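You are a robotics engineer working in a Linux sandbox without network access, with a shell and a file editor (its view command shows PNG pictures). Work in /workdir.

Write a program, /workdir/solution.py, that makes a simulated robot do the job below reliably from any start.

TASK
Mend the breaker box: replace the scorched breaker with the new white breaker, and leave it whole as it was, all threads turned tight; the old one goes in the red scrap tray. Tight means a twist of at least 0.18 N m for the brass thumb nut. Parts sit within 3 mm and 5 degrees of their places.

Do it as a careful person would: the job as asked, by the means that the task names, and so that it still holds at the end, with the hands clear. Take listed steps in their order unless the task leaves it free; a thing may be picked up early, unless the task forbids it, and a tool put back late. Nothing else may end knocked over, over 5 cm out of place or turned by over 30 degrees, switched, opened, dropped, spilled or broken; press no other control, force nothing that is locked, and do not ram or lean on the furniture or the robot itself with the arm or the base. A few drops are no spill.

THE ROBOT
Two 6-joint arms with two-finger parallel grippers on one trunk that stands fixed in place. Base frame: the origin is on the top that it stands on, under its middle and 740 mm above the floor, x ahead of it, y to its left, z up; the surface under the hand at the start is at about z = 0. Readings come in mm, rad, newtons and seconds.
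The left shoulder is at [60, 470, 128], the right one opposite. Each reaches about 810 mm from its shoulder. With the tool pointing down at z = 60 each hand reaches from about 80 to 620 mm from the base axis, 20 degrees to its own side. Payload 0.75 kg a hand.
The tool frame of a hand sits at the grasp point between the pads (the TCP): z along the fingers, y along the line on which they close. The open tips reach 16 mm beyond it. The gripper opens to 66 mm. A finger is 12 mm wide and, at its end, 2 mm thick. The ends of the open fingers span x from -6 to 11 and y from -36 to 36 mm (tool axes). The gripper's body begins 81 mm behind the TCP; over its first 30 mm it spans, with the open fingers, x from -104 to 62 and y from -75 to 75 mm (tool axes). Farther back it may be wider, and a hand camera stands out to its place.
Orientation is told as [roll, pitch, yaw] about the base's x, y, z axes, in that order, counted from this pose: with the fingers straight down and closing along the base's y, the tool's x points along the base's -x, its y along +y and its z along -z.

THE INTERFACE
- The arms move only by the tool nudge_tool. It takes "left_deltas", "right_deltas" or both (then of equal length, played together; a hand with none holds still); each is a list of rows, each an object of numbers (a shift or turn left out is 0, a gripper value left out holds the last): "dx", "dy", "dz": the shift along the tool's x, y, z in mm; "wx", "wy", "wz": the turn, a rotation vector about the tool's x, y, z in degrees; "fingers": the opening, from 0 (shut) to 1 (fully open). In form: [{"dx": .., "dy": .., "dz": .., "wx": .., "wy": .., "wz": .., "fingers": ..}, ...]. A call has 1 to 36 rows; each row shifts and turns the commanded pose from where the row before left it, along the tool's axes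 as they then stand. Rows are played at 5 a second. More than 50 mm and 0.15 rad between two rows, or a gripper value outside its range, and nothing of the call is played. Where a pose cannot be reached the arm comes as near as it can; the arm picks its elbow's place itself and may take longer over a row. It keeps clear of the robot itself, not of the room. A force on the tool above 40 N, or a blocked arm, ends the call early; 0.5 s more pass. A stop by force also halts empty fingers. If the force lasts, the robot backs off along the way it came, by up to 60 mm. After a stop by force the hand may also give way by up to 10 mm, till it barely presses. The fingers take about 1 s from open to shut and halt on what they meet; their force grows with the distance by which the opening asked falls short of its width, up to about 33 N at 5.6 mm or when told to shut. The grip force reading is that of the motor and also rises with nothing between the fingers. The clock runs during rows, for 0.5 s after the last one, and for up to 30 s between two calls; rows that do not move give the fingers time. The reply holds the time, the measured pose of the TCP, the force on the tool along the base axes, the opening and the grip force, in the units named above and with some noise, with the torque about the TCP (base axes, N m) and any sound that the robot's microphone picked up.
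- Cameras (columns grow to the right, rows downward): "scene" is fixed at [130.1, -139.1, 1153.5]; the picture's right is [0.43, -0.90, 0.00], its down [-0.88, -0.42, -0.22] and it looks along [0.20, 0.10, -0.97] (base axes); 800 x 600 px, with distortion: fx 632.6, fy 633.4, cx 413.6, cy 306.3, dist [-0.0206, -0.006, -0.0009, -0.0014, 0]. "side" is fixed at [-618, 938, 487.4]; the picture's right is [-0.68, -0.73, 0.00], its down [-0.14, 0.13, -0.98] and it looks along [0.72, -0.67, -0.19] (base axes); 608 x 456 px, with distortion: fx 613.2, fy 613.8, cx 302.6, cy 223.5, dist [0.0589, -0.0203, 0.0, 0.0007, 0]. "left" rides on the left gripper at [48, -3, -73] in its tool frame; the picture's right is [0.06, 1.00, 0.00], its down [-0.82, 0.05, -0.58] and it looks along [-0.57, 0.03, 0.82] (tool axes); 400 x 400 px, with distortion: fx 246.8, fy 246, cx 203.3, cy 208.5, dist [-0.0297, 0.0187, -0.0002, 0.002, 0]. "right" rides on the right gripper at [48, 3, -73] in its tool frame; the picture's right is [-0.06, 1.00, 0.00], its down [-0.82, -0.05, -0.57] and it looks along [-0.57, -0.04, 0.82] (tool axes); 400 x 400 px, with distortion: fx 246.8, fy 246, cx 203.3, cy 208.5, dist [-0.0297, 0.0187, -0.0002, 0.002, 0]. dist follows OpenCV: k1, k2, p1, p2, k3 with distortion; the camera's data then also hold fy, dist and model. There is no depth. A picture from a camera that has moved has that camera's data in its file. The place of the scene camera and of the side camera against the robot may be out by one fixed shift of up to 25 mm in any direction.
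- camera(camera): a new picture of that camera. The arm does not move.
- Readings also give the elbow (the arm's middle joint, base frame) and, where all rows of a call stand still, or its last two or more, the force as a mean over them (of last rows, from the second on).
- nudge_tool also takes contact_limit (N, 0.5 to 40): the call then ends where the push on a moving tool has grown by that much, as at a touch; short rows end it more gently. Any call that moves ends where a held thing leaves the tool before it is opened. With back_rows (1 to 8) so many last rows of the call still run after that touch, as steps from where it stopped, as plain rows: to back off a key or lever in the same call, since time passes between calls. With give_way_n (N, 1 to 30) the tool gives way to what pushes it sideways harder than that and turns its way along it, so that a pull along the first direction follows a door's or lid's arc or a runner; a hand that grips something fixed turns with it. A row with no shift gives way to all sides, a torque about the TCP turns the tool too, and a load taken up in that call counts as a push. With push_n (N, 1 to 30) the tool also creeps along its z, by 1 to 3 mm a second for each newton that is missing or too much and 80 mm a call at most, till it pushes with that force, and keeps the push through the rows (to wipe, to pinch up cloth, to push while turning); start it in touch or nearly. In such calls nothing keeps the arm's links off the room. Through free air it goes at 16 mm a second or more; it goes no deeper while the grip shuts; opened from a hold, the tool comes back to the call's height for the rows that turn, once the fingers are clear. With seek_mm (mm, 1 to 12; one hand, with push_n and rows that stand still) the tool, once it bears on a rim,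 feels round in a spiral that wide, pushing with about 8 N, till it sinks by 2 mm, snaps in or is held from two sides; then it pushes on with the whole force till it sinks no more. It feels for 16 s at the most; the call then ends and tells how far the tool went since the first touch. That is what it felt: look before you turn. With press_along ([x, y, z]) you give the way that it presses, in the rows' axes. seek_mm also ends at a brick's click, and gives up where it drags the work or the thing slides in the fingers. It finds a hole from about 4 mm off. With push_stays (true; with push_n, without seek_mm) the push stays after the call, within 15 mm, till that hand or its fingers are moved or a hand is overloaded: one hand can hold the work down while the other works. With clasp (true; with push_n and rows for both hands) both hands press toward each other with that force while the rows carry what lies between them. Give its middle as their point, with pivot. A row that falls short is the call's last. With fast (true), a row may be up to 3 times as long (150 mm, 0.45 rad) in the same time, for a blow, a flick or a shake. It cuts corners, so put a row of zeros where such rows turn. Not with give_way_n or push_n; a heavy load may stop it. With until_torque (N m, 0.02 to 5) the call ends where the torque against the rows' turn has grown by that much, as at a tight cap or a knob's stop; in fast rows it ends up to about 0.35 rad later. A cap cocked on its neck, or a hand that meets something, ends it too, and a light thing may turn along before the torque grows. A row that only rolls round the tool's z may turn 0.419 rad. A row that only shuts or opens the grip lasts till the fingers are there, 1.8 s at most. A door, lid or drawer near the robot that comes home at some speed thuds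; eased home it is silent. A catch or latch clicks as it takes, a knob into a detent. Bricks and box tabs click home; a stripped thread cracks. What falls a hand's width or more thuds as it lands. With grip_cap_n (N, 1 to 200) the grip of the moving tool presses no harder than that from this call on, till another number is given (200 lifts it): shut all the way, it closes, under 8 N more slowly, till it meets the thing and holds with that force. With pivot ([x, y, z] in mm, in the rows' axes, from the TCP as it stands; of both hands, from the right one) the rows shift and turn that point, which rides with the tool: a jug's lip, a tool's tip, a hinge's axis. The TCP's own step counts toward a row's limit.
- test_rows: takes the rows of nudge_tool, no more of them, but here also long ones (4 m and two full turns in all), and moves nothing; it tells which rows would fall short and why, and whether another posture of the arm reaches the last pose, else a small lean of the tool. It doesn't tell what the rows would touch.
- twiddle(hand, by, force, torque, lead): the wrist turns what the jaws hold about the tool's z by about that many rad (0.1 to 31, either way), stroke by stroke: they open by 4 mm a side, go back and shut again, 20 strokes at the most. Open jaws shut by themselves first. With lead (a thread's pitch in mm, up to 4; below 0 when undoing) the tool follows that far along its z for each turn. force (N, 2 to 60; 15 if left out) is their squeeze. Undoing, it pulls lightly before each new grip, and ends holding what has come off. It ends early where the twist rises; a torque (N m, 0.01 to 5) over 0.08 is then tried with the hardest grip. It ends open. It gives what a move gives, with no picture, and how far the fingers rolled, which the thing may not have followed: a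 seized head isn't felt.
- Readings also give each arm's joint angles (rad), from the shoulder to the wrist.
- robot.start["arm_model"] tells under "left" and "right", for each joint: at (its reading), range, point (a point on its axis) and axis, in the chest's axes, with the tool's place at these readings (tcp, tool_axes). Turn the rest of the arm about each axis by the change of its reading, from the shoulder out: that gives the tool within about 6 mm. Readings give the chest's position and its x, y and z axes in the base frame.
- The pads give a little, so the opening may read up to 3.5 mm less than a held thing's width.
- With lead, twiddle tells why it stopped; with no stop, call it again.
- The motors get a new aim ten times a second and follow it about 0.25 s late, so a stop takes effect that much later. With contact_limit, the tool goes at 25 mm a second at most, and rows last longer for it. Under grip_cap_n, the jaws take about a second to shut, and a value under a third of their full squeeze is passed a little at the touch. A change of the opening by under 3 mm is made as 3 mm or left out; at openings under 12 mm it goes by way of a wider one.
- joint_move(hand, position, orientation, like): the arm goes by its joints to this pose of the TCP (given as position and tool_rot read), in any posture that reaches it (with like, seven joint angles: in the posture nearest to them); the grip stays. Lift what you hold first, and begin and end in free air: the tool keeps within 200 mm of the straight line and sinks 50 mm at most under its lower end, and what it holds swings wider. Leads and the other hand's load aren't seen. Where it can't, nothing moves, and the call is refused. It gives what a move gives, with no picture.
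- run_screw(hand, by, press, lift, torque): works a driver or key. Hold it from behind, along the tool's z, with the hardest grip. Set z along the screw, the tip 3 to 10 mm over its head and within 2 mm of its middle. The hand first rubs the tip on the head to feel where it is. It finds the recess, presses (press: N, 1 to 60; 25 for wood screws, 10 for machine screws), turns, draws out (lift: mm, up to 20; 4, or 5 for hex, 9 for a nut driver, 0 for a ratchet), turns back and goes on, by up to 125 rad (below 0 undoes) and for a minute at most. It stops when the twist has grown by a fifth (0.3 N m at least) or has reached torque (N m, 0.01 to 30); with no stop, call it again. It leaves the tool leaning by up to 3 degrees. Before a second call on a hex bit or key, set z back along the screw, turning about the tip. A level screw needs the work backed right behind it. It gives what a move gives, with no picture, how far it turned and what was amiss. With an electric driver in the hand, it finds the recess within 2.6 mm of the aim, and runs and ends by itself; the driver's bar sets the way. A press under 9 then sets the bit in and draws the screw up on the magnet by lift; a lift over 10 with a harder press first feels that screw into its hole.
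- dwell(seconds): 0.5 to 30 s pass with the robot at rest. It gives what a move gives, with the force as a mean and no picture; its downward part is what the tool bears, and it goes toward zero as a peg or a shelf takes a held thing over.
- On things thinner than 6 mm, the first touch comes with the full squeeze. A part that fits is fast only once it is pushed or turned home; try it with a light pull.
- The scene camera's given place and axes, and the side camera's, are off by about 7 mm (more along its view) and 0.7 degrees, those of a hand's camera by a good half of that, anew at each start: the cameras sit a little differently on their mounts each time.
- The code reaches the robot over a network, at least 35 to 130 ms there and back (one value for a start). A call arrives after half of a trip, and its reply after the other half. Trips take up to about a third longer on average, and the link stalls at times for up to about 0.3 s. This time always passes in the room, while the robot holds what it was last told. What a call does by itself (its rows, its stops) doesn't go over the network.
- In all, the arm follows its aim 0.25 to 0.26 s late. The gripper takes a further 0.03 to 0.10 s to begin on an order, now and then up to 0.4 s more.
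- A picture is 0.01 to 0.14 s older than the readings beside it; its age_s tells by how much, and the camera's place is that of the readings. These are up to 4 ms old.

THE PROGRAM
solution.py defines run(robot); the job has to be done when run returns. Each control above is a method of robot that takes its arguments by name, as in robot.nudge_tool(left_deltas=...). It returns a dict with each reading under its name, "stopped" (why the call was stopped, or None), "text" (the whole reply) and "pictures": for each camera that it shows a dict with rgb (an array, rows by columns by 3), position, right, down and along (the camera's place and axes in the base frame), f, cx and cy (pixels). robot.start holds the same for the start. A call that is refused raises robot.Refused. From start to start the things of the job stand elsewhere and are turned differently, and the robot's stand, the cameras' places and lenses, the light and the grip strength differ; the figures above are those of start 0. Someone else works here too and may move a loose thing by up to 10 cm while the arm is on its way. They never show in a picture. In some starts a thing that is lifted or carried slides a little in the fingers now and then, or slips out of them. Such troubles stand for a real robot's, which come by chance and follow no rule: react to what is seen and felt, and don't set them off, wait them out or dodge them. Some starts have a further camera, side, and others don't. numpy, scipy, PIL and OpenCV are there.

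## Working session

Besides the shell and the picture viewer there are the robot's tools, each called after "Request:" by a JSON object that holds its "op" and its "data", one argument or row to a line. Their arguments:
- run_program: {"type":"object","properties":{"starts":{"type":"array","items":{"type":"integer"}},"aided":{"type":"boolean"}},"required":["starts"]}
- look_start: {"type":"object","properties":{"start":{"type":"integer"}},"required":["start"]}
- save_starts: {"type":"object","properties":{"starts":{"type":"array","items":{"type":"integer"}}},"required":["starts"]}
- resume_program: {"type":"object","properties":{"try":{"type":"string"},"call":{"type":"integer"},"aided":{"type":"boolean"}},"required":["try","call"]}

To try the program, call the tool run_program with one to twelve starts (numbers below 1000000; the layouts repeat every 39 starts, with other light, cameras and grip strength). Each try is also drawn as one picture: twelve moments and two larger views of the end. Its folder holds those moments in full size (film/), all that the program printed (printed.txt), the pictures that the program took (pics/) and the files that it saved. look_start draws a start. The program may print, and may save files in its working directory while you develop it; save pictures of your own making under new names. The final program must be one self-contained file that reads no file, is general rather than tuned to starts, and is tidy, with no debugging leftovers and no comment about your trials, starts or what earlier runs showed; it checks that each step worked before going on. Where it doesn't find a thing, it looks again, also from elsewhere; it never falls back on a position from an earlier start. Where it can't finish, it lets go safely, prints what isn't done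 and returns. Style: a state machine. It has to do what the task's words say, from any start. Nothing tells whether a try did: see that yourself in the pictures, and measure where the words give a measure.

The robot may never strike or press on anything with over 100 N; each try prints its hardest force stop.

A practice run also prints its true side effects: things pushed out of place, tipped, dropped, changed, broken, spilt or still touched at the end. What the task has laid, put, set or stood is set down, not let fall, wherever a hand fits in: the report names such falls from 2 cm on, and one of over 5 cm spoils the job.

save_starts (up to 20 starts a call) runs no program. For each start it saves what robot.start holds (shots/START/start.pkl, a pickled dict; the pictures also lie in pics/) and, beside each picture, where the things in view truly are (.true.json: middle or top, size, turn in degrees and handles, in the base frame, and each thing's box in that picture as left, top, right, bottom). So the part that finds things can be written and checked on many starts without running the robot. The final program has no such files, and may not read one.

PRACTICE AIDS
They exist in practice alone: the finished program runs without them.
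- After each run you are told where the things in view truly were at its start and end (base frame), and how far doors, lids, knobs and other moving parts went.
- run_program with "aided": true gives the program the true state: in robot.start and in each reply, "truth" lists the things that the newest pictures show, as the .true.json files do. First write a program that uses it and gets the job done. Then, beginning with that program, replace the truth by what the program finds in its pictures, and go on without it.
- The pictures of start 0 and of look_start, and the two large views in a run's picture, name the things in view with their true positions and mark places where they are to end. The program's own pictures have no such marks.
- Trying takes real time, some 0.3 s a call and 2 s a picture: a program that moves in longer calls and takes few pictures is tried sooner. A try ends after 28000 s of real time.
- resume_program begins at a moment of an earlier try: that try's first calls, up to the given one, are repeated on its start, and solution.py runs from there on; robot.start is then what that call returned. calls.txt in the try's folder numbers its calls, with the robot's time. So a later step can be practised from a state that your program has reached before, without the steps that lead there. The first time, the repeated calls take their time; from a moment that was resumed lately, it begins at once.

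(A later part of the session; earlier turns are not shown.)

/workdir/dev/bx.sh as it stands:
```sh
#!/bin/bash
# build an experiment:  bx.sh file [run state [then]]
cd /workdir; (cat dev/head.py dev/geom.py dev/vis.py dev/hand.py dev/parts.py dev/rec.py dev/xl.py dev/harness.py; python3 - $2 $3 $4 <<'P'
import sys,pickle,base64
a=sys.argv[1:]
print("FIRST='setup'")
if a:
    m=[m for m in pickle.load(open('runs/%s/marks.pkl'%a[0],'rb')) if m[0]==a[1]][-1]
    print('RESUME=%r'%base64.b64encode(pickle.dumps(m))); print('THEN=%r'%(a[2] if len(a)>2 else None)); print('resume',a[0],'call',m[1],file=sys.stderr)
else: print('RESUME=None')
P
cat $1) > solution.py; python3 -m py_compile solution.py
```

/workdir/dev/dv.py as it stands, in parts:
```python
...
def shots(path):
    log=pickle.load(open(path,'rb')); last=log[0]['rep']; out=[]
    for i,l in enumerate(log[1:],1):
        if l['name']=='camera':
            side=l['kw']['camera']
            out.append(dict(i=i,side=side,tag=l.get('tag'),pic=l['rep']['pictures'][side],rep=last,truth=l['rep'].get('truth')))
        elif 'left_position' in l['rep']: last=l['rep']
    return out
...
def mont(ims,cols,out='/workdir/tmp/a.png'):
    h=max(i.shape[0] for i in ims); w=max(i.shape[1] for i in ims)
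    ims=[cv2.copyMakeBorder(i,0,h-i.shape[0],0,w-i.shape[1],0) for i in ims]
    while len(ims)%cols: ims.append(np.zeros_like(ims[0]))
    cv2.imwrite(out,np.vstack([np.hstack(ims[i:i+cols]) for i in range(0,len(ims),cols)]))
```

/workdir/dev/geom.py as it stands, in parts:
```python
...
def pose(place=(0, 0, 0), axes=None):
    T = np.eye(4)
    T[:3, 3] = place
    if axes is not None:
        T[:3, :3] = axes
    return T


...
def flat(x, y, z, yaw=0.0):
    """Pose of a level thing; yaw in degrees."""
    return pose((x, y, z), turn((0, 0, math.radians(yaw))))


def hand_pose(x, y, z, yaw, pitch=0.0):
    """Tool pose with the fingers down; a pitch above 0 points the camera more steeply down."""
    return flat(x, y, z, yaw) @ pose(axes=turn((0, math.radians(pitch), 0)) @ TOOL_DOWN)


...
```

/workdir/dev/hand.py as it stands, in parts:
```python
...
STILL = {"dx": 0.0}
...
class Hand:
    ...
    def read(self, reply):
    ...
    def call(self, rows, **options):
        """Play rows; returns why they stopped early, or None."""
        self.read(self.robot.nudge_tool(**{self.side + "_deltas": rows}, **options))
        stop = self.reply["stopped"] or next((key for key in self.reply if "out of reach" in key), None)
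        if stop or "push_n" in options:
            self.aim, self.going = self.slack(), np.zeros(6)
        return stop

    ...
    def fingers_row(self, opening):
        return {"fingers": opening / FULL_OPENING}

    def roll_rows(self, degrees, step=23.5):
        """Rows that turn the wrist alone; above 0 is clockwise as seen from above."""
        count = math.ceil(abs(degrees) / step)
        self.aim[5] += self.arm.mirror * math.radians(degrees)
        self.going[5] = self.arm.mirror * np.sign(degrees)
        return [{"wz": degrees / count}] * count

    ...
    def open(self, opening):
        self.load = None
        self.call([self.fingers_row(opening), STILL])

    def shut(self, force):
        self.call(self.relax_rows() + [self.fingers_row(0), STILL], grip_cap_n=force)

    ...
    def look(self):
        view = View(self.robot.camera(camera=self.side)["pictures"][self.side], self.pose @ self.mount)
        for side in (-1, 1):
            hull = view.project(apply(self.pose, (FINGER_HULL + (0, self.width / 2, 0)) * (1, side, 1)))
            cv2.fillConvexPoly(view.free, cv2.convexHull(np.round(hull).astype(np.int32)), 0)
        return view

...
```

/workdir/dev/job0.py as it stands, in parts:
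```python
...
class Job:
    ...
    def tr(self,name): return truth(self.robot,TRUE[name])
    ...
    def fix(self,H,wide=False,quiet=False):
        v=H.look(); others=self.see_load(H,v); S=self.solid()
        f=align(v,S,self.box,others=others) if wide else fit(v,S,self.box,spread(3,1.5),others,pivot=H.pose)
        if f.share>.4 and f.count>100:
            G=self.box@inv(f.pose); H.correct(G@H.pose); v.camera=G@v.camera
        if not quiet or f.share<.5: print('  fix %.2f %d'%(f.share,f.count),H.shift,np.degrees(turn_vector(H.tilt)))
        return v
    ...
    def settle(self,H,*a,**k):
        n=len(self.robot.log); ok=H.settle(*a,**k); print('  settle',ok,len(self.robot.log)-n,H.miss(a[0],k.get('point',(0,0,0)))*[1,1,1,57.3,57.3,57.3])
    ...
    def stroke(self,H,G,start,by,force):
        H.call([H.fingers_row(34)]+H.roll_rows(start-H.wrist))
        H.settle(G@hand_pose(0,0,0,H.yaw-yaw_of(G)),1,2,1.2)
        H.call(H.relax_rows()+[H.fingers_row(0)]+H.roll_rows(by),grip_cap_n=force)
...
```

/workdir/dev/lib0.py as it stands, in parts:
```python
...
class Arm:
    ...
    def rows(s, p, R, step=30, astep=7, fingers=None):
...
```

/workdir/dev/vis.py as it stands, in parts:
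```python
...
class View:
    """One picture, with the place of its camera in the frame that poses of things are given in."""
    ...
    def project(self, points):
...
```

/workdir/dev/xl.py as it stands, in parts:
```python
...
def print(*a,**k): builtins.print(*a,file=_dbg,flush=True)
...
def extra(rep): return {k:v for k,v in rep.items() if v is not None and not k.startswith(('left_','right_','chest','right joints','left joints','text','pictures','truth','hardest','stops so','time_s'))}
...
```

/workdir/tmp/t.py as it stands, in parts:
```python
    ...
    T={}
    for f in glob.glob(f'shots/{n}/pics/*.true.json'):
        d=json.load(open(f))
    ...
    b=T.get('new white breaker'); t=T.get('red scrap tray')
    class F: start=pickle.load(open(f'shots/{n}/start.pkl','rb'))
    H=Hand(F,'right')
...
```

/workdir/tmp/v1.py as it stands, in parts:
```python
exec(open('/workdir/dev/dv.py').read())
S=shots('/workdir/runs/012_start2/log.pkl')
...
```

Request:
{"op": "resume_program", "data": {
  "try": "014_start7",
  "call": 257,
  "aided": true
}}

```text
start 7: the program ran to its end; ended at 607 s after 235 calls; force stops 0; side effects: cover nut is still touched; picture: runs/015_start7/film.png
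truly, at the start (base frame, mm): grey breaker cover middle [318.0, -45.0, 67.0], turned -90.0 degrees; grey main switch middle [318.0, -9.0, 57.0], turned -90.0 degrees; new white breaker middle [434.0, -209.0, 49.0], turned 69.0 degrees; cream lighting breaker middle [318.0, -81.0, 57.0], turned -90.0 degrees; orange busbar middle [349.0, -45.0, 70.0], turned -90.0 degrees; brass thumb nut middle [318.0, 36.0, 81.0], turned -90.0 degrees; brass thumb nut middle [318.0, -126.0, 81.0], turned -90.0 degrees; scorched breaker middle [318.0, -45.0, 57.0], turned -90.0 degrees; green t-shirt middle [277.0, 507.0, 29.0], its own corners (two of the hem, then the upper outer ends) [[191.0, 506.0, 6.0], [275.0, 474.0, 18.0], [254.0, 606.0, 5.0], [261.0, 433.0, 5.0]], the middle of its top edge [343.0, 594.0, 7.0], 19% lying open; blue wash tub middle [404.0, 510.0, 25.0], turned -90.0 degrees; wooden breaker case middle [318.0, -45.0, 51.0], turned -90.0 degrees; grey t-shirt middle [497.0, 507.0, 29.0], its own corners (two of the hem, then the upper outer ends) [[411.0, 506.0, 6.0], [495.0, 474.0, 18.0], [474.0, 606.0, 5.0], [481.0, 433.0, 5.0]], the middle of its top edge [563.0, 594.0, 7.0], 19% lying open; teal kit board middle [358.0, -45.0, 19.0], turned -90.0 degrees; red scrap tray middle [428.0, -365.0, 30.0], turned -90.0 degrees; breaker box leaflet middle [636.0, -320.0, 133.0], turned -90.0 degrees
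truly, at the end (base frame, mm): grey breaker cover middle [319.0, -45.0, 67.0], turned -90.0 degrees; grey main switch middle [318.0, -10.0, 57.0], turned -89.0 degrees; new white breaker middle [318.0, -46.0, 57.0], turned -89.0 degrees; cream lighting breaker middle [319.0, -82.0, 57.0], turned -89.0 degrees; orange busbar middle [350.0, -45.0, 70.0], turned -90.0 degrees; brass thumb nut middle [318.0, 125.0, 20.0], turned 28.0 degrees; brass thumb nut middle [319.0, -127.0, 83.0], turned -71.0 degrees; scorched breaker middle [432.0, -371.0, 53.0], turned -90.0 degrees; red scrap tray inside top [428.0, -365.0, 16.0], turned -90.0 degrees; wooden breaker case middle [318.0, -46.0, 51.0], turned -89.0 degrees; teal kit board middle [358.0, -45.0, 19.0], turned -90.0 degrees; red scrap tray middle [428.0, -365.0, 30.0], turned -90.0 degrees; green t-shirt middle [277.0, 507.0, 29.0], its own corners (two of the hem, then the upper outer ends) [[191.0, 506.0, 6.0], [275.0, 474.0, 18.0], [254.0, 606.0, 5.0], [261.0, 433.0, 5.0]], the middle of its top edge [343.0, 594.0, 7.0], 19% lying open; blue wash tub middle [404.0, 510.0, 25.0], turned -90.0 degrees; grey t-shirt middle [497.0, 507.0, 29.0], its own corners (two of the hem, then the upper outer ends) [[411.0, 506.0, 6.0], [495.0, 474.0, 18.0], [474.0, 606.0, 5.0], [481.0, 433.0, 5.0]], the middle of its top edge [563.0, 594.0, 7.0], 19% lying open; breaker box leaflet middle [636.0, -320.0, 133.0], turned -90.0 degrees
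truly, parts that move: 6 A stock carton lid turns from 0 (shut) to 170 (open) degrees: -0 at the start, -0 to -0 on the way, -0 at the end
```

```bash
cd /workdir; cat runs/015_start7/dbg.txt | cut -c1-130
```

```text
== new_take 257
  spot 0.90 257 [ 6.4 -1.2 -0.8  0.5 -1.7  0.1]
  spot 0.90 230 [-0.2  0.3  0.7  0.2  0.3  0.2]
  settle True 1 [-0.8  0.1  0.1  0.  -0.4 -0.2]
  spot 0.79 201 [ 0.5 -0.2 -0.2  0.2 -0.2  0.2]
  settle True 1 [ 0.6  0.5 -0.6  0.2  0.5 -0. ]
shut [ 426.7 -209.    77.8] [   0.6   -0.  -110.5] f [7.  4.5 2.4] tq 0.0 w 44.5 
  load 0.77 178 [-0.2 -0.3  0.4  0.  -0.  -0. ] [0.1 0.  0.2] [0.1 0.1 0.1]
[([434.0, -209.0, 69.0], 69.0, 0)]
== new_in 270
  load 0.80 185 [-0.6 -0.1  0.2 -0.1  0.5  0.3] [0.1 0.  0.2] [0.1 0.1 0.1]
  fix 0.93 297 [-4.3  7.6 -0.3] [ 2.3 -0.1  1.5]
  load 0.76 175 [ 0.2  0.  -0.1  0.  -0.2 -0.1] [0.1 0.  0.2] [0.1 0.1 0.1]
  fix 0.91 305 [-3.8  7.  -0.1] [ 2.5 -0.3  1.5]
  settle True 4 [-0.4  0.2 -0.5 -0.2  0.3  0.1]
  load 0.74 171 [ 0. -0.  0. -0. -0.  0.] [0.1 0.  0.2] [0.1 0.1 0.1]
  fix 0.91 299 [-4.4  7.5 -0.2] [ 2.4 -0.   1.4]
  settle True 4 [-0.4 -0.1  1.8 -0.2  0.3  0.1]
72 [ 0.5  0.5 74.7  0.2 -0.3 -0.1] [-4.1 -6.8 -2.2] 
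67 [ 0.2  1.4 70.1 -0.1 -0.1 -0.1] [-4.  -6.8 -2.4] 
62 [-1.2 -0.4 59.1 -0.7 -0.1 -0. ] [1.5 3.3 1.2] 
56 [-1.5 -0.5 57.3 -0.8 -0.1  0.1] [-6.  -7.4 -2.1] 
48 [-0.8 -0.6 47.1 -0.5  0.3  0. ] [1.2 3.7 1.2] 
40 [-0.3 -0.4 39.8 -0.3  0.3  0.1] [0.9 2.  1.6] 
30 [-0.5 -0.5 31.7 -0.1  0.3  0.1] [0.3 1.8 2.4] 
20 [-1.  -0.3 20.8  0.2  0.2  0.1] [0.9 2.2 0.9] 
12 [-0.4 -0.3 12.7 -0.2  0.3  0.1] [0.1 1.2 1.5] 
6 [ 0.8 -0.2  4.4 -0.3  0.1  0.1] [0.9 2.5 2. ] 
  load 0.78 132 [ 0.1  0.  -0.1  0.1 -0.2  0.1] [0.1 0.  0.2] [0.2 0.2 0.1]
  fix 0.88 440 [-4.1  6.7 -0.4] [ 2.5 -0.1  1.2]
push 4 [ 1.2 -0.3  1.2  0.2 -0.3 -0.1] [-0.3  0.3  1.7] 
  load 0.80 128 [ 0. -0.  0.  0. -0.  0.] [0.1 0.  0.2] [0.2 0.3 0.1]
  fix 0.89 452 [-4.5  7.2 -0.4] [ 2.5 -0.   1.3]
[ 0.7  0.2  1.3  0.2 -0.3 -0.1] [([318.0, -46.0, 58.0], -90.0, 0)]
push 8 [ 0.7  0.3  1.1  0.3 -0.4 -0.1] [0.7 3.1 7.8] 
  load 0.81 133 [ 0.  0. -0. -0.  0. -0.] [0.1 0.  0.2] [0.2 0.2 0.1]
  fix 0.88 452 [-4.5  7.2 -0.3] [2.5 0.  1.3]
[ 0.7  0.3  1.2  0.3 -0.4 -0.1] [([318.0, -46.0, 58.0], -90.0, 0)]
push 14 [ 0.7  0.7  1.1  0.5 -0.4 -0.1] [-2.  -0.3 12.3] 
  load 0.75 126 [-0.   0.  -0.   0.  -0.   0.1] [0.1 0.  0.2] [0.2 0.2 0.1]
  fix 0.89 454 [-4.5  7.1 -0.3] [ 2.5 -0.   1.3]
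[ 0.7  0.6  1.2  0.5 -0.5 -0.1] [([318.0, -46.0, 58.0], -90.0, 0)]
push 20 [ 0.2  1.4 -0.1  0.9 -0.6 -0. ] [-2.3 -0.7 20.9] {'heard': 'snap'}
  load 0.78 128 [-0.1 -0.  -0.  -0.2  0.7 -0. ] [0.1 0.  0.2] [0.2 0.2 0.1]
  fix 0.83 422 [-4.2  6.6 -0.1] [ 2.4 -0.1  1.2]
[ 0.3  0.1  0.2  0.1 -0.4 -0.1] [([318.0, -46.0, 57.0], -90.0, 0)]
  fix 0.86 743 [-4.4  7.  -0.1] [ 2.5 -0.   1.3]
[([318.0, -46.0, 57.0], -90.0, 0)]
== bus_take 307
  fix 0.73 596 [-6.1  7.8 -0.5] [2.6 0.8 1.2]
  spot 0.70 117 [ 0.8  3.2  1.4  1.1  3.8 -0.3]
  spot 0.65 107 [-0.1 -1.  -1.  -0.   0.2  0.3]
  settle True 5 [ 0.   0.1 -1.   0.3 -0.5 -0.1]
  spot 0.52 76 [-0.3 -0.1 -0.1 -0.   0.4  0.1]
  settle True 4 [-0.2  0.3 -0.1 -0.3 -0.   0.1]
shut [194.1   6.5  34.1] [1.3 4.3 0.6] f [ 0.2 -0.5  0.2] tq -0.02 w 39.0 
  load 0.54 66 [ 0.4 -0.3  0.8  1.1  0.4  0.5] [0.3 0.6 0.2] [0.7 0.6 0.2]
[([186.0, 6.0, 37.0], -90.0, 5)]
== bus_in 328
  load 0.69 85 [ 0.9  0.  -0.3 -0.  -2.1 -0. ] [0.2 0.6 0.2] [0.7 0.5 0.2]
  fix 0.90 471 [-3.9  6.5 -0.1] [ 2.7 -0.5  1.4]
  load 0.74 91 [-0.2  0.   0.1 -0.   0.7 -0. ] [0.2 0.6 0.2] [0.7 0.5 0.2]
  fix 0.86 424 [-3.6  6.5 -0.2] [ 2.8 -0.6  1.3]
  settle True 4 [ 0.3  0.2 -0.4 -0.3 -0.3  0. ]
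  load 0.82 77 [-0.   0.  -0.   0.  -0.1 -0. ] [0.2 0.6 0.2] [0.7 0.5 0.2]
  fix 0.89 375 [-3.6  6.6  0.1] [ 2.7 -0.6  1.4]
  settle True 0 [ 0.2  0.1 -0.6 -0.2 -0.2 -0.1]
10 [-0.5 -0.3 10.9  0.2  0.2  0.1] [ 9.2 12.9  0.5] 
7 [-0.5 -0.7  8.7  0.2  0.2  0.2] [ 6.6 10.9 -0.6] 
4 [-0.3 -0.5  3.6  0.4  0.2  0.2] [-3.5 -3.5  1.7] 
  load 0.93 42 [-0.1 -0.  -0.1  0.  -0.8  0.2] [0.2 0.6 0.3] [0.7 0.8 0.6]
  fix 0.89 345 [-3.5  6.5 -0.4] [ 2.8 -0.5  1.2]
push 4 [ 0.3 -0.2  1.2  0.4 -0.5 -0.3] [-4.8 -6.4  3.4] 
  load 0.93 42 [ 0.3  0.  -0.1 -0.1 -1.7  0.2] [0.2 0.6 0.2] [0.7 0.9 0.6]
  fix 0.89 340 [-3.6  6.3 -0. ] [ 2.7 -0.6  1.2]
[ 1.  -0.3  1.5  0.6 -2.3 -0.6] [([349.0, -46.0, 71.0], -90.0, 1)]
push 8 [ 1.1 -0.1  1.2  0.6 -2.3 -0.6] [-2.6 -3.6  8.7] 
  load 1.00 44 [ 0.1 -0.  -0.1  0.  -0.3  0.1] [0.2 0.6 0.3] [0.7 0.9 0.6]
  fix 0.87 331 [-3.6  6.3  0. ] [ 2.8 -0.7  1.2]
[ 1.2 -0.1  1.2  0.6 -2.7 -0.7] [([349.0, -46.0, 71.0], -90.0, 1)]
push 14 [ 1.2  0.4  1.   0.9 -2.8 -0.6] [-1.6 -0.8 14.2] 
  load 0.96 43 [-0.1  0.   0.1  0.   0.2 -0.2] [0.2 0.6 0.2] [0.7 0.8 0.6]
  fix 0.88 332 [-3.5  6.2  0.1] [ 2.8 -0.7  1.2]
[ 1.2  0.3  1.1  0.9 -2.7 -0.4] [([349.0, -45.0, 71.0], -90.0, 1)]
push 20 [ 1.   0.1 -0.1  1.2 -2.9 -0.4] [-0.1 -0.3 21.9] {'heard': 'snap'}
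  load 0.98 43 [-0.1 -0.1 -0.3  0.6  0.4 -0.1] [0.2 0.6 0.3] [0.7 0.8 0.5]
  fix 0.90 338 [-3.5  6.5 -0. ] [ 2.8 -0.7  1.2]
[ 0.9 -0.2  0.1  0.6 -2.5 -0.3] [([349.0, -46.0, 70.0], -90.0, 0)]
  fix 0.86 418 [-3.7  6.3 -0. ] [ 2.7 -0.7  1.2]
[([349.0, -46.0, 70.0], -90.0, 0)]
== cover_take 354
  spot 0.77 202 [ 5.3  0.9  0.7  1.1 -0.7 -0.7]
  spot 0.74 142 [-0.8  0.5  1.8 -0.4 -1.4  0.2]
  settle True 2 [ 0.5 -0.3  0.8  0.2 -0.  -0.1]
  spot 0.76 96 [-0.3 -0.1 -0.   0.1  0.4 -0. ]
  settle True 5 [-0.2 -0.3 -0.1 -0.7  0.1 -0.1]
shut [  59.3 -193.5   50.1] [-0.1 -0.7 89.2] f [ 0.5 -1.7 -0.1] tq -0.01 w 9.2 
  load 0.69 72 [-0.2 -0.6 -0.1 -0.3 -0.3 -0.2] [0.2 0.1 0.2] [0.4 0.1 0.2]
[([100.0, -189.0, 49.0], -91.0, 1)]
== cover_in 372
  load 0.66 70 [-0.6 -0.  -0.2  0.   0.2  0.2] [0.2 0.2 0.2] [0.5 0.2 0.2]
  fix 0.84 246 [-6.5  7.1 -0. ] [2.9 0.  1.5]
  load 0.68 71 [ 0.1 -0.  -0.1  0.   0.   0. ] [0.2 0.2 0.2] [0.5 0.1 0.2]
  fix 0.80 265 [-6.2  7.4  0.7] [ 2.6 -0.1  1.5]
  settle False 10 [ 1.  -0.7 -2.7 -0.7 -0.1 -0.4]
  load 0.80 86 [ 0.  -0.2  0.3 -0.9 -0.1 -0.2] [0.2 0.1 0.2] [0.2 0.1 0.2]
  fix 0.80 211 [-6.   7.4  0.2] [ 2.7 -0.2  1.4]
  settle False 10 [ 0.2 -0.2  3.5  0.2  0.4  0.2]
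26 [-0.2  0.2 26.4 -0.2 -0.4 -0.2] [-0.2 -2.6 -0.1] 
22 [-0.3  0.1 24.4 -0.4 -0.3 -0.2] [-0.4 -2.5  2.1] 
18 [-0.7 -0.1 15.7 -0.5 -0.3  0.1] [0.8 1.3 3. ] 
14 [-0.8 -0.3 15.2 -0.5 -0.3  0.1] [ 0.1 -1.1  0.9] 
9 [ 0.   0.5  9.4 -0.1 -0.8 -0.2] [0.8 0.4 3.3] 
4 [-0.6 -0.6  2.2 -0.5  0.2 -0. ] [-1.4 -3.4  1.1] 
  load 0.78 69 [ 0.4  0.1 -0.4  0.5  0.1  0.2] [0.2 0.2 0.2] [0.4 0.1 0.2]
  fix 0.68 111 [-5.8  7.8 -1.3] [ 2.5 -0.4  1.1]
push 3 [ 0.8  0.5 -0.3 -0.5 -0.5 -0.4] [0.9 1.2 6.9] 
  load 0.73 60 [ 0.4  0.2 -0.8 -0.2 -0.2  0.1] [0.3 0.1 0.2] [0.3 0.1 0.2]
  fix 0.62 89 [-5.8  7.8 -1.3] [ 2.5 -0.4  1.1]
[ 0.4  0.1  0.4 -0.3 -0.3 -0.5] [([318.0, -45.0, 67.0], -90.0, 0)]
  fix 0.74 284 [-6.3  7.7 -0.3] [ 2.1 -0.2  1.4]
[([318.0, -45.0, 67.0], -90.0, 0)]
== right_take 411
  fix 1.00 25 [-6.3  7.7 -0.3] [ 2.1 -0.2  1.4]
  spot 0.82 56 [-2.1 -1.3 -0.4 -0.2  0.8 -0.1]
  spot 0.72 49 [ 0.1 -0.7  0.1 -0.  -0.   0. ]
  settle True 1 [-0.2  0.   0.4  0.  -0.   0. ]
  spot 0.57 38 [-0.6 -0.4  0.1  0.   0.   0. ]
  settle True 9 [ 0.6  0.2  1.2 -0.  -0.7  0.1]
shut [147.3 -56.4  19.6] [ -0.9   1.  -90.6] f [-1.4 -3.6  0.7] tq 0.0 w 24.1 
  load 0.67 31 [-0.7 -0.6  1.6  0.5 -0.6 -0.1] [0.8 0.3 0.5] [1.3 3.2 1.5]
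[([318.0, 125.0, 20.0], 28.0, 0), ([148.0, -50.0, 33.0], -91.0, 1)]
== right_in 433
  load 0.71 32 [ 0.5  0.1 -0.3  0.2 -1.8  0. ] [0.3 0.3 0.4] [1.2 1.2 1.5]
  fix 0.74 609 [-4.3  5.5 -0.4] [2.9 0.2 1.3]
  load 0.67 30 [ 0.2  0.  -0.1  0.1 -0.6  0. ] [0.4 0.3 0.4] [1.2 1.5 1.5]
  fix 0.85 681 [-4.3  6.  -0.3] [2.5 0.2 1.3]
  settle False 10 [-0.1  0.1 -4.6  0.5 -0.   0.2]
  load 0.69 31 [-0.1  0.   0.   0.1  0.3  0. ] [0.4 0.3 0.5] [1.2 1.2 1.5]
  fix 0.84 683 [-4.7  6.3 -0.1] [ 2.3 -0.1  1.3]
  settle False 10 [-0.9 -0.3 -1.9  0.5 -0.7  0. ]
19 [-0.3 -0.  23.2 -0.6  1.  -0.1] [1.6 0.8 1.7] 
16 [-0.4 -0.  14.3 -0.6  1.   0. ] [-0.2  1.   3.1] 
13 [-0.2 -0.1 13.2  0.3  0.   0.1] [ 5.6  8.  -2.3] 
10 [ 0.1  0.2 10.1 -0.   0.2  0.2] [-3.7 -3.2  1.3] 
  load 0.67 31 [ 0.2 -0.  -0.6  0.1  0.2 -0. ] [0.3 0.3 0.5] [1.2 1.2 1.5]
  fix 0.71 585 [-4.2  5.7 -0.6] [2.6 0.2 1.3]
push 2 [0.6 0.1 8.7 0.3 0.3 0.3] [-2.2 -0.5  4.9] 
  load 0.63 29 [ 0.1 -0.  -0.2  0.2 -0.   0. ] [0.4 0.3 0.5] [1.2 1.4 1.5]
  fix 0.70 579 [-4.2  5.9 -0.6] [2.7 0.2 1.2]
[0.7 0.1 8.9 0.4 0.1 0.2] [([318.0, 125.0, 20.0], 28.0, 0), ([319.0, -126.0, 91.0], 89.0, 2)]
== right_turn 466
  fix 0.69 625 [-4.2  5.9 -0.5] [2.6 0.2 1.3]
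[([318.0, 125.0, 20.0], 28.0, 0), ([318.0, -127.0, 87.0], 89.0, 0)]
turn [ 318.5 -125.7   98.4] [   0.5    0.5 -106.7] f [-3.3 -1.9 -0.6] tq -0.01 w 25.3 
[([318.0, 125.0, 20.0], 28.0, 0), ([318.0, -127.0, 86.0], 129.0, 0)]
turn [ 319.7 -124.1   97.9] [   0.4    1.2 -106.7] f [2.8 4.7 0. ] tq 0.08 w 24.3 
[([318.0, 125.0, 20.0], 28.0, 0), ([319.0, -127.0, 85.0], -177.0, 0)]
turn [ 319.1 -126.4   97.2] [   0.3    0.6 -108.7] f [1.9 3.  2. ] tq -0.05 w 24.3 
[([318.0, 125.0, 20.0], 28.0, 0), ([319.0, -127.0, 84.0], -143.0, 0)]
turn [ 318.9 -126.6   96.1] [   0.2    0.6 -107.7] f [-2.8 -4.3  0. ] tq 0.03 w 24.3 
[([318.0, 125.0, 20.0], 28.0, 0), ([319.0, -127.0, 83.0], -107.0, 0)]
turn [ 318.9 -126.8   96.1] [   0.3    0.5 -107.7] f [3.3 2.4 1.9] tq 0.01 w 24.3 
[([318.0, 125.0, 20.0], 28.0, 0), ([319.0, -127.0, 83.0], -71.0, 0)]
```

```bash
cd /workdir; cat >> dev/job0.py <<'E'
    def torque_test(self):
        H=self.hands['right']; name='right nut'; B=self.box
        self.stroke(H,B@flat(0,-81,95.5),-162,324,15); H.look(); print(self.tr(name)[1])
        self.stroke(H,B@flat(0,-81,95),-162,170,15); H.look(); print(self.tr(name)[1])
        for cap,n in ((15,26),(200,22)):
            H.call([H.fingers_row(0),STILL,STILL,STILL],grip_cap_n=cap)
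            for k in range(n):
                H.call(H.roll_rows(6 if cap==15 else 4)+[STILL]*2); r=H.reply; H.look()
                print(cap,'wrist %.1f lag %.1f tq %.2f grip %.1f w %.1f'%(H.wrist,np.degrees(H.aim[5]-H.angles[5]),H.twist,r['right_grip_force'],H.width),self.tr(name)[1],extra(r) or '')
E
dev/bx.sh dev/job0.py 015_start7 end torque_test
```

```text
resume 015_start7 call 492
```

Request:
{"op": "resume_program", "data": {
  "try": "015_start7",
  "call": 492,
  "aided": true
}}

```text
start 7: the program ran to its end; ended at 684 s after 105 calls; force stops 0; side effects: cover nut is still touched; picture: runs/016_start7/film.png
truly, at the start (base frame, mm): grey breaker cover middle [318.0, -45.0, 67.0], turned -90.0 degrees; grey main switch middle [318.0, -9.0, 57.0], turned -90.0 degrees; new white breaker middle [434.0, -209.0, 49.0], turned 69.0 degrees; cream lighting breaker middle [318.0, -81.0, 57.0], turned -90.0 degrees; orange busbar middle [349.0, -45.0, 70.0], turned -90.0 degrees; brass thumb nut middle [318.0, 36.0, 81.0], turned -90.0 degrees; brass thumb nut middle [318.0, -126.0, 81.0], turned -90.0 degrees; scorched breaker middle [318.0, -45.0, 57.0], turned -90.0 degrees; green t-shirt middle [277.0, 507.0, 29.0], its own corners (two of the hem, then the upper outer ends) [[191.0, 506.0, 6.0], [275.0, 474.0, 18.0], [254.0, 606.0, 5.0], [261.0, 433.0, 5.0]], the middle of its top edge [343.0, 594.0, 7.0], 19% lying open; blue wash tub middle [404.0, 510.0, 25.0], turned -90.0 degrees; wooden breaker case middle [318.0, -45.0, 51.0], turned -90.0 degrees; grey t-shirt middle [497.0, 507.0, 29.0], its own corners (two of the hem, then the upper outer ends) [[411.0, 506.0, 6.0], [495.0, 474.0, 18.0], [474.0,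 606.0, 5.0], [481.0, 433.0, 5.0]], the middle of its top edge [563.0, 594.0, 7.0], 19% lying open; teal kit board middle [358.0, -45.0, 19.0], turned -90.0 degrees; red scrap tray middle [428.0, -365.0, 30.0], turned -90.0 degrees; breaker box leaflet middle [636.0, -320.0, 133.0], turned -90.0 degrees
truly, at the end (base frame, mm): grey breaker cover middle [317.0, -46.0, 69.0], turned -90.0 degrees; grey main switch middle [316.0, -11.0, 59.0], turned -90.0 degrees; new white breaker middle [316.0, -47.0, 58.0], turned -90.0 degrees; cream lighting breaker middle [316.0, -83.0, 58.0], turned -90.0 degrees; orange busbar middle [347.0, -47.0, 72.0], turned -90.0 degrees; brass thumb nut middle [318.0, 124.0, 20.0], turned 28.0 degrees; brass thumb nut middle [316.0, -128.0, 82.0], turned 64.0 degrees; scorched breaker middle [431.0, -372.0, 53.0], turned -90.0 degrees; red scrap tray inside top [428.0, -366.0, 16.0], turned -90.0 degrees; wooden breaker case middle [316.0, -47.0, 53.0], turned -90.0 degrees; teal kit board middle [358.0, -46.0, 19.0], turned -90.0 degrees; green t-shirt middle [277.0, 507.0, 29.0], its own corners (two of the hem, then the upper outer ends) [[191.0, 506.0, 6.0], [275.0, 474.0, 18.0], [254.0, 606.0, 5.0], [261.0, 433.0, 5.0]], the middle of its top edge [343.0, 594.0, 7.0], 19% lying open; red scrap tray middle [428.0, -366.0, 30.0], turned -90.0 degrees; blue wash tub middle [404.0, 510.0, 25.0], turned -90.0 degrees; grey t-shirt middle [497.0, 507.0, 29.0], its own corners (two of the hem, then the upper outer ends) [[411.0, 506.0, 6.0], [495.0, 474.0, 18.0], [474.0, 606.0, 5.0], [481.0, 433.0, 5.0]], the middle of its top edge [563.0, 594.0, 7.0], 19% lying open; breaker box leaflet middle [636.0, -320.0, 133.0], turned -90.0 degrees
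```

```bash
cd /workdir; cat runs/016_start7/dbg.txt | cut -c1-130
```

```text
== torque_test 492
([319.0, -127.0, 82.0], -35.0, 0)
([319.0, -127.0, 81.0], 155.0, 0)
15 wrist 14.1 lag -0.1 tq 0.02 grip 12.7 w 24.3 ([319.0, -127.0, 81.0], 149.0, 0) 
15 wrist 20.0 lag 0.0 tq 0.03 grip 12.2 w 24.3 ([319.0, -127.0, 81.0], 143.0, 0) 
15 wrist 26.0 lag 0.0 tq 0.02 grip 12.7 w 24.3 ([319.0, -127.0, 81.0], 137.0, 0) 
15 wrist 32.1 lag -0.1 tq 0.09 grip 12.7 w 24.3 ([319.0, -127.0, 81.0], 131.0, 0) 
15 wrist 38.0 lag -0.0 tq -0.02 grip 12.8 w 24.3 ([319.0, -127.0, 81.0], 125.0, 0) 
15 wrist 44.0 lag -0.0 tq -0.01 grip 12.7 w 24.3 ([319.0, -127.0, 81.0], 119.0, 0) 
15 wrist 50.2 lag -0.2 tq 0.00 grip 12.8 w 24.3 ([319.0, -127.0, 81.0], 113.0, 0) 
15 wrist 56.1 lag -0.1 tq 0.09 grip 12.6 w 24.3 ([319.0, -127.0, 81.0], 107.0, 0) 
15 wrist 62.1 lag -0.1 tq 0.04 grip 12.4 w 24.3 ([319.0, -127.0, 81.0], 101.0, 0) 
15 wrist 68.2 lag -0.2 tq 0.03 grip 12.5 w 24.3 ([319.0, -127.0, 81.0], 95.0, 0) 
15 wrist 73.9 lag 0.1 tq 0.04 grip 12.8 w 24.3 ([319.0, -127.0, 81.0], 89.0, 0) 
15 wrist 79.8 lag 0.2 tq 0.09 grip 12.9 w 24.3 ([319.0, -127.0, 81.0], 84.0, 0) 
15 wrist 85.8 lag 0.2 tq 0.13 grip 13.0 w 24.3 ([319.0, -127.0, 81.0], 78.0, 0) 
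15 wrist 90.9 lag 1.1 tq 0.23 grip 13.2 w 24.3 ([319.0, -127.0, 81.0], 74.0, 0) 
15 wrist 97.3 lag 0.7 tq 0.17 grip 13.4 w 24.6 ([319.0, -127.0, 81.0], 70.0, 0) 
15 wrist 103.4 lag 0.6 tq 0.16 grip 14.4 w 24.8 ([319.0, -127.0, 81.0], 70.0, 0) 
15 wrist 109.4 lag 0.6 tq 0.15 grip 15.1 w 25.1 ([319.0, -127.0, 81.0], 70.0, 0) 
15 wrist 115.6 lag 0.4 tq 0.13 grip 13.1 w 24.3 ([319.0, -127.0, 81.0], 70.0, 0) 
15 wrist 121.3 lag 0.7 tq 0.14 grip 15.7 w 23.9 ([319.0, -127.0, 81.0], 69.0, 0) 
15 wrist 126.7 lag 1.3 tq 0.24 grip 15.3 w 23.9 ([319.0, -127.0, 81.0], 69.0, 0) 
15 wrist 132.8 lag 1.2 tq 0.24 grip 12.8 w 23.1 ([319.0, -127.0, 81.0], 69.0, 0) 
15 wrist 139.1 lag 0.9 tq 0.14 grip 12.7 w 21.7 ([319.0, -127.0, 81.0], 68.0, 0) 
15 wrist 144.7 lag 1.3 tq 0.24 grip 14.7 w 20.7 ([319.0, -127.0, 81.0], 68.0, 0) 
15 wrist 150.9 lag 1.1 tq 0.23 grip 16.1 w 19.8 ([318.0, -127.0, 81.0], 68.0, 0) 
15 wrist 156.7 lag 1.3 tq 0.32 grip 14.9 w 19.3 ([318.0, -127.0, 81.0], 66.0, 0) 
15 wrist 163.2 lag 0.8 tq 0.23 grip 12.7 w 16.9 ([318.0, -128.0, 82.0], 66.0, 1) 
200 wrist 167.1 lag 0.9 tq 0.23 grip 33.0 w 15.5 ([317.0, -127.0, 82.0], 66.0, 1) 
200 wrist 171.0 lag 1.0 tq 0.18 grip 33.2 w 14.5 ([317.0, -128.0, 82.0], 66.0, 1) 
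200 wrist 173.3 lag 2.7 tq 0.30 grip 33.0 w 14.0 ([317.0, -128.0, 82.0], 65.0, 1) 
200 wrist 173.6 lag -0.5 tq 0.25 grip 33.3 w 14.0 ([317.0, -128.0, 82.0], 65.0, 1) {'right hand out of reach, approached as far as
200 wrist 173.9 lag -0.5 tq 0.23 grip 32.8 w 14.0 ([317.0, -128.0, 82.0], 65.0, 1) {'right hand out of reach, approached as far as
200 wrist 173.9 lag -0.5 tq 0.22 grip 33.3 w 14.0 ([317.0, -128.0, 82.0], 65.0, 1) {'right hand out of reach, approached as far as
200 wrist 174.0 lag -0.5 tq 0.26 grip 33.1 w 14.0 ([317.0, -128.0, 82.0], 65.0, 1) {'right hand out of reach, approached as far as
200 wrist 174.1 lag -0.5 tq 0.21 grip 33.0 w 14.0 ([316.0, -128.0, 82.0], 65.0, 1) {'right hand out of reach, approached as far as
200 wrist 174.0 lag -0.5 tq 0.22 grip 32.8 w 14.0 ([316.0, -128.0, 82.0], 64.0, 1) {'right hand out of reach, approached as far as
200 wrist 174.1 lag -0.5 tq 0.24 grip 32.2 w 13.8 ([316.0, -128.0, 82.0], 64.0, 1) {'right hand out of reach, approached as far as
200 wrist 174.2 lag -0.5 tq 0.24 grip 32.4 w 13.8 ([316.0, -128.0, 82.0], 64.0, 1) {'right hand out of reach, approached as far as
200 wrist 174.2 lag -0.5 tq 0.23 grip 31.8 w 13.8 ([316.0, -128.0, 82.0], 64.0, 1) {'right hand out of reach, approached as far as
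200 wrist 176.1 lag -0.5 tq -0.09 grip 32.7 w 9.7 ([316.0, -128.0, 82.0], 64.0, 1) {'right hand out of reach, approached as far as
200 wrist 176.1 lag -0.5 tq -0.08 grip 32.8 w 9.7 ([316.0, -128.0, 82.0], 64.0, 1) {'right hand out of reach, approached as far as
200 wrist 176.0 lag -0.5 tq -0.04 grip 33.0 w 9.5 ([316.0, -128.0, 82.0], 64.0, 1) {'right hand out of reach, approached as far as
200 wrist 176.1 lag -0.5 tq -0.09 grip 32.8 w 9.2 ([316.0, -128.0, 82.0], 64.0, 1) {'right hand out of reach, approached as far as
200 wrist 176.0 lag -0.5 tq -0.02 grip 32.4 w 9.2 ([316.0, -128.0, 82.0], 64.0, 1) {'right hand out of reach, approached as far as
200 wrist 175.9 lag -0.5 tq -0.04 grip 33.1 w 9.0 ([316.0, -128.0, 82.0], 64.0, 1) {'right hand out of reach, approached as far as
200 wrist 175.8 lag -0.5 tq -0.07 grip 32.7 w 8.7 ([316.0, -128.0, 82.0], 64.0, 1) {'right hand out of reach, approached as far as
200 wrist 175.9 lag -0.5 tq -0.02 grip 32.8 w 8.7 ([316.0, -128.0, 82.0], 64.0, 1) {'right hand out of reach, approached as far as
200 wrist 175.8 lag -0.5 tq -0.02 grip 32.9 w 8.5 ([316.0, -128.0, 82.0], 64.0, 1) {'right hand out of reach, approached as far as
200 wrist 175.9 lag -0.5 tq -0.03 grip 33.0 w 8.3 ([316.0, -128.0, 82.0], 64.0, 1) {'right hand out of reach, approached as far as
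```

```bash
cd /workdir; cat >> dev/job0.py <<'E'
    def torque_test2(self):
        H=self.hands['right']; name='right nut'; B=self.box
        self.stroke(H,B@flat(0,-81,94.5),-162,324,20); H.look(); print(self.tr(name)[1])
        H.call([H.fingers_row(34)]+H.roll_rows(-162-H.wrist))
        self.settle(H,B@hand_pose(0,-81,93,H.yaw),1,1.5,1.2); H.shut(200)
        for k in range(2):
            stop=H.call(H.roll_rows(160,6),until_torque=.12); r=H.reply; H.look()
            print('wrist %.1f tq %.2f w %.1f'%(H.wrist,H.twist,H.width),self.tr(name)[1],stop)
            if stop: break
        H.call([H.fingers_row(34)]+H.roll_rows(-20-H.wrist)); self.fix(H); print(self.tr(name)[1])
        self.settle(H,B@hand_pose(0,-81,92.5,H.yaw)@pose((-2.5,0,0)),1,1.5,1.2); H.shut(200)
        for k in range(22):
            H.call(H.roll_rows(3)+[STILL]*3); r=H.reply; H.look()
            print('wrist %.1f lag %.1f tq %.2f grip %.1f w %.1f'%(H.wrist,np.degrees(H.aim[5]-H.angles[5]),H.twist,r['right_grip_force'],H.width),self.tr(name)[1],extra(r) or '')
E
dev/bx.sh dev/job0.py 015_start7 end torque_test2
```

```text
resume 015_start7 call 492
```

Request:
{"op": "resume_program", "data": {
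  "try": "015_start7",
  "call": 492,
  "aided": true
}}

```text
start 7: the program ran to its end; ended at 679 s after 65 calls; force stops 0; side effects: cover nut is still touched; picture: runs/017_start7/film.png
truly, at the start (base frame, mm): grey breaker cover middle [318.0, -45.0, 67.0], turned -90.0 degrees; grey main switch middle [318.0, -9.0, 57.0], turned -90.0 degrees; new white breaker middle [434.0, -209.0, 49.0], turned 69.0 degrees; cream lighting breaker middle [318.0, -81.0, 57.0], turned -90.0 degrees; orange busbar middle [349.0, -45.0, 70.0], turned -90.0 degrees; brass thumb nut middle [318.0, 36.0, 81.0], turned -90.0 degrees; brass thumb nut middle [318.0, -126.0, 81.0], turned -90.0 degrees; scorched breaker middle [318.0, -45.0, 57.0], turned -90.0 degrees; green t-shirt middle [277.0, 507.0, 29.0], its own corners (two of the hem, then the upper outer ends) [[191.0, 506.0, 6.0], [275.0, 474.0, 18.0], [254.0, 606.0, 5.0], [261.0, 433.0, 5.0]], the middle of its top edge [343.0, 594.0, 7.0], 19% lying open; blue wash tub middle [404.0, 510.0, 25.0], turned -90.0 degrees; wooden breaker case middle [318.0, -45.0, 51.0], turned -90.0 degrees; grey t-shirt middle [497.0, 507.0, 29.0], its own corners (two of the hem, then the upper outer ends) [[411.0, 506.0, 6.0], [495.0, 474.0, 18.0], [474.0, 606.0, 5.0], [481.0, 433.0, 5.0]], the middle of its top edge [563.0, 594.0, 7.0], 19% lying open; teal kit board middle [358.0, -45.0, 19.0], turned -90.0 degrees; red scrap tray middle [428.0, -365.0, 30.0], turned -90.0 degrees; breaker box leaflet middle [636.0, -320.0, 133.0], turned -90.0 degrees
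truly, at the end (base frame, mm): grey breaker cover middle [319.0, -45.0, 67.0], turned -90.0 degrees; grey main switch middle [318.0, -10.0, 57.0], turned -90.0 degrees; new white breaker middle [318.0, -46.0, 57.0], turned -90.0 degrees; cream lighting breaker middle [318.0, -82.0, 57.0], turned -90.0 degrees; orange busbar middle [349.0, -46.0, 70.0], turned -90.0 degrees; brass thumb nut middle [318.0, 125.0, 20.0], turned 28.0 degrees; brass thumb nut middle [319.0, -127.0, 81.0], turned 54.0 degrees; scorched breaker middle [431.0, -371.0, 53.0], turned -90.0 degrees; red scrap tray inside top [428.0, -365.0, 16.0], turned -90.0 degrees; wooden breaker case middle [318.0, -46.0, 51.0], turned -90.0 degrees; teal kit board middle [358.0, -45.0, 19.0], turned -90.0 degrees; red scrap tray middle [428.0, -365.0, 30.0], turned -90.0 degrees; green t-shirt middle [277.0, 507.0, 29.0], its own corners (two of the hem, then the upper outer ends) [[191.0, 506.0, 6.0], [275.0, 474.0, 18.0], [254.0, 606.0, 5.0], [261.0, 433.0, 5.0]], the middle of its top edge [343.0, 594.0, 7.0], 19% lying open; blue wash tub middle [404.0, 510.0, 25.0], turned -90.0 degrees; grey t-shirt middle [497.0, 507.0, 29.0], its own corners (two of the hem, then the upper outer ends) [[411.0, 506.0, 6.0], [495.0, 474.0, 18.0], [474.0, 606.0, 5.0], [481.0, 433.0, 5.0]], the middle of its top edge [563.0, 594.0, 7.0], 19% lying open; breaker box leaflet middle [636.0, -320.0, 133.0], turned -90.0 degrees
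```

```bash
cd /workdir; cat runs/017_start7/dbg.txt | cut -c1-230
```

```text
== torque_test2 492
([319.0, -127.0, 82.0], -36.0, 0)
  settle True 4 [-0.5 -0.1  0.2 -0.2  0.4  0.1]
wrist -1.3 tq 0.01 w 23.9 ([319.0, -127.0, 81.0], 164.0, 0) None
wrist 89.1 tq -0.14 w 23.9 ([319.0, -127.0, 81.0], 74.0, 0) stopped in row 16 (right hand): the torque grew by the amount asked; the commanded pose is now the measured one
  fix 0.79 623 [-4.9  6.1 -0.1] [2.6 0.4 1.2]
([319.0, -127.0, 81.0], 74.0, 0)
  settle True 3 [ 0.7 -0.1  0.4 -0.8  0.4 -0.8]
wrist -20.3 lag 1.9 tq 0.22 grip 33.3 w 24.1 ([319.0, -127.0, 81.0], 74.0, 0) 
wrist -17.3 lag 1.9 tq 0.14 grip 32.7 w 24.1 ([319.0, -127.0, 81.0], 72.0, 0) 
wrist -15.0 lag 2.6 tq 0.27 grip 33.1 w 24.1 ([319.0, -127.0, 81.0], 70.0, 0) 
wrist -12.1 lag 2.8 tq 0.32 grip 32.9 w 24.1 ([319.0, -127.0, 81.0], 68.0, 0) 
wrist -9.4 lag 3.0 tq 0.33 grip 33.4 w 24.1 ([319.0, -127.0, 81.0], 65.0, 0) 
wrist -6.6 lag 3.2 tq 0.36 grip 33.1 w 24.1 ([319.0, -127.0, 81.0], 63.0, 0) 
wrist -3.8 lag 3.4 tq 0.43 grip 32.4 w 24.1 ([319.0, -127.0, 81.0], 61.0, 0) 
wrist -0.9 lag 3.5 tq 0.45 grip 33.2 w 24.1 ([319.0, -127.0, 81.0], 59.0, 0) 
wrist 1.8 lag 3.8 tq 0.48 grip 32.8 w 24.1 ([319.0, -127.0, 81.0], 57.0, 0) 
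wrist 5.1 lag 3.5 tq 0.42 grip 32.9 w 24.6 ([319.0, -127.0, 81.0], 57.0, 0) 
wrist 8.5 lag 3.1 tq 0.38 grip 33.7 w 24.8 ([319.0, -127.0, 81.0], 56.0, 0) 
wrist 11.6 lag 3.0 tq 0.38 grip 33.4 w 24.8 ([319.0, -127.0, 81.0], 56.0, 0) 
wrist 15.2 lag 2.4 tq 0.25 grip 32.7 w 24.8 ([319.0, -127.0, 81.0], 55.0, 0) 
wrist 18.4 lag 2.2 tq 0.32 grip 32.8 w 24.8 ([319.0, -127.0, 81.0], 55.0, 0) 
wrist 22.0 lag 1.6 tq 0.13 grip 33.1 w 24.8 ([319.0, -127.0, 81.0], 55.0, 0) 
wrist 25.1 lag 1.6 tq 0.11 grip 32.3 w 24.8 ([319.0, -127.0, 81.0], 55.0, 0) 
wrist 28.4 lag 1.2 tq 0.10 grip 32.7 w 24.6 ([319.0, -127.0, 81.0], 55.0, 0) 
wrist 31.6 lag 1.0 tq 0.05 grip 33.2 w 24.1 ([319.0, -127.0, 81.0], 55.0, 0) 
wrist 34.0 lag 1.6 tq 0.19 grip 32.8 w 24.1 ([319.0, -127.0, 81.0], 55.0, 0) 
wrist 36.0 lag 2.6 tq 0.32 grip 33.0 w 23.9 ([319.0, -127.0, 81.0], 55.0, 0) 
wrist 38.5 lag 3.1 tq 0.39 grip 33.3 w 24.1 ([319.0, -127.0, 81.0], 54.0, 0) 
wrist 40.5 lag 4.1 tq 0.57 grip 33.4 w 24.1 ([319.0, -127.0, 81.0], 54.0, 0) 
```

```bash
cd /workdir; cat > tmp/c1.py <<'E'
exec(open('/workdir/dev/dv.py').read())
import json,collections
seen=collections.Counter(); rows=[]
for d in sorted(glob.glob('shots/*'),key=lambda s:int(s.split('/')[1])):
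    tr={}
    for f in glob.glob(d+'/pics/*.true.json'):
        j=json.load(open(f)); j=j if isinstance(j,list) else j.get('things',j)
        for t in j: tr[t['name']]=t
    b=tr.get('wooden breaker case'); k=tr.get('teal kit board'); y=tr.get('red scrap tray')
    for n in tr: seen[n]+=1
    rows.append((d[6:],b and b['centre'][:2],k and k['centre'][:2],y and (y['centre'][:2],y['yaw'])))
g=collections.defaultdict(list)
for r in rows: g[str(r[1:])].append(r[0])
for k,v in g.items(): print(k,' '.join(v))
print(dict(seen))
ims=[]
for n in range(40):
    st=pickle.load(open(f'shots/{n}/start.pkl','rb')); v=View(st['pictures']['scene'])
    X,Y=np.meshgrid(np.arange(620,-40,-4.),np.arange(460,-540,-4.),indexing='ij')
    px=v.project(np.c_[X.ravel(),Y.ravel(),np.full(X.size,50.)]).reshape(*X.shape,2).astype(np.float32)
    im=cv2.remap(v.rgb,px[...,0],px[...,1],cv2.INTER_LINEAR)[...,::-1].copy(); cv2.putText(im,str(n),(2,14),0,.5,(0,255,255),1); ims.append(im)
mont(ims,7)
E
python3 tmp/c1.py
```

```text
([318.0, -45.0], None, ([428.0, -365.0], -90.0)) 0
([318.0, -45.0], [358.0, -45.0], ([428.0, -365.0], -90.0)) 1 2 5 6 7 8 9 10 11 12 13 14 15 16 18 19 20 21 22 23 24 25 28 30 31 32 34 37 38 39
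([318.0, -45.0], [358.0, -45.0], ([322.0, -268.0], -113.0)) 3
([318.0, -45.0], [358.0, -45.0], ([422.0, -323.0], -99.0)) 4
([318.0, -45.0], [358.0, -45.0], ([374.0, -293.0], -10.0)) 17
([318.0, -45.0], [358.0, -45.0], ([371.0, -294.0], -79.0)) 26
([318.0, -45.0], [358.0, -45.0], ([422.0, -263.0], -166.0)) 27
([318.0, -45.0], [358.0, -45.0], ([309.0, -251.0], -17.0)) 29
([318.0, -95.0], [358.0, -95.0], ([397.0, -308.0], -168.0)) 33
([318.0, -45.0], [358.0, -45.0], ([324.0, -267.0], -27.0)) 35
(None, None, ([428.0, -365.0], -90.0)) 36
{'grey breaker cover': 40, 'grey main switch': 40, 'new white breaker': 40, 'cream lighting breaker': 40, 'orange busbar': 40, 'brass thumb nut': 40, 'scorched breaker': 40, 'red scrap tray inside': 37, 'red scrap tray': 40, 'grey t-shirt': 11, 'blue wash tub': 11, 'green t-shirt': 11, 'breaker box leaflet': 39, 'wooden breaker case': 39, 'teal kit board': 38, 'fuse board leaflet': 29}
```

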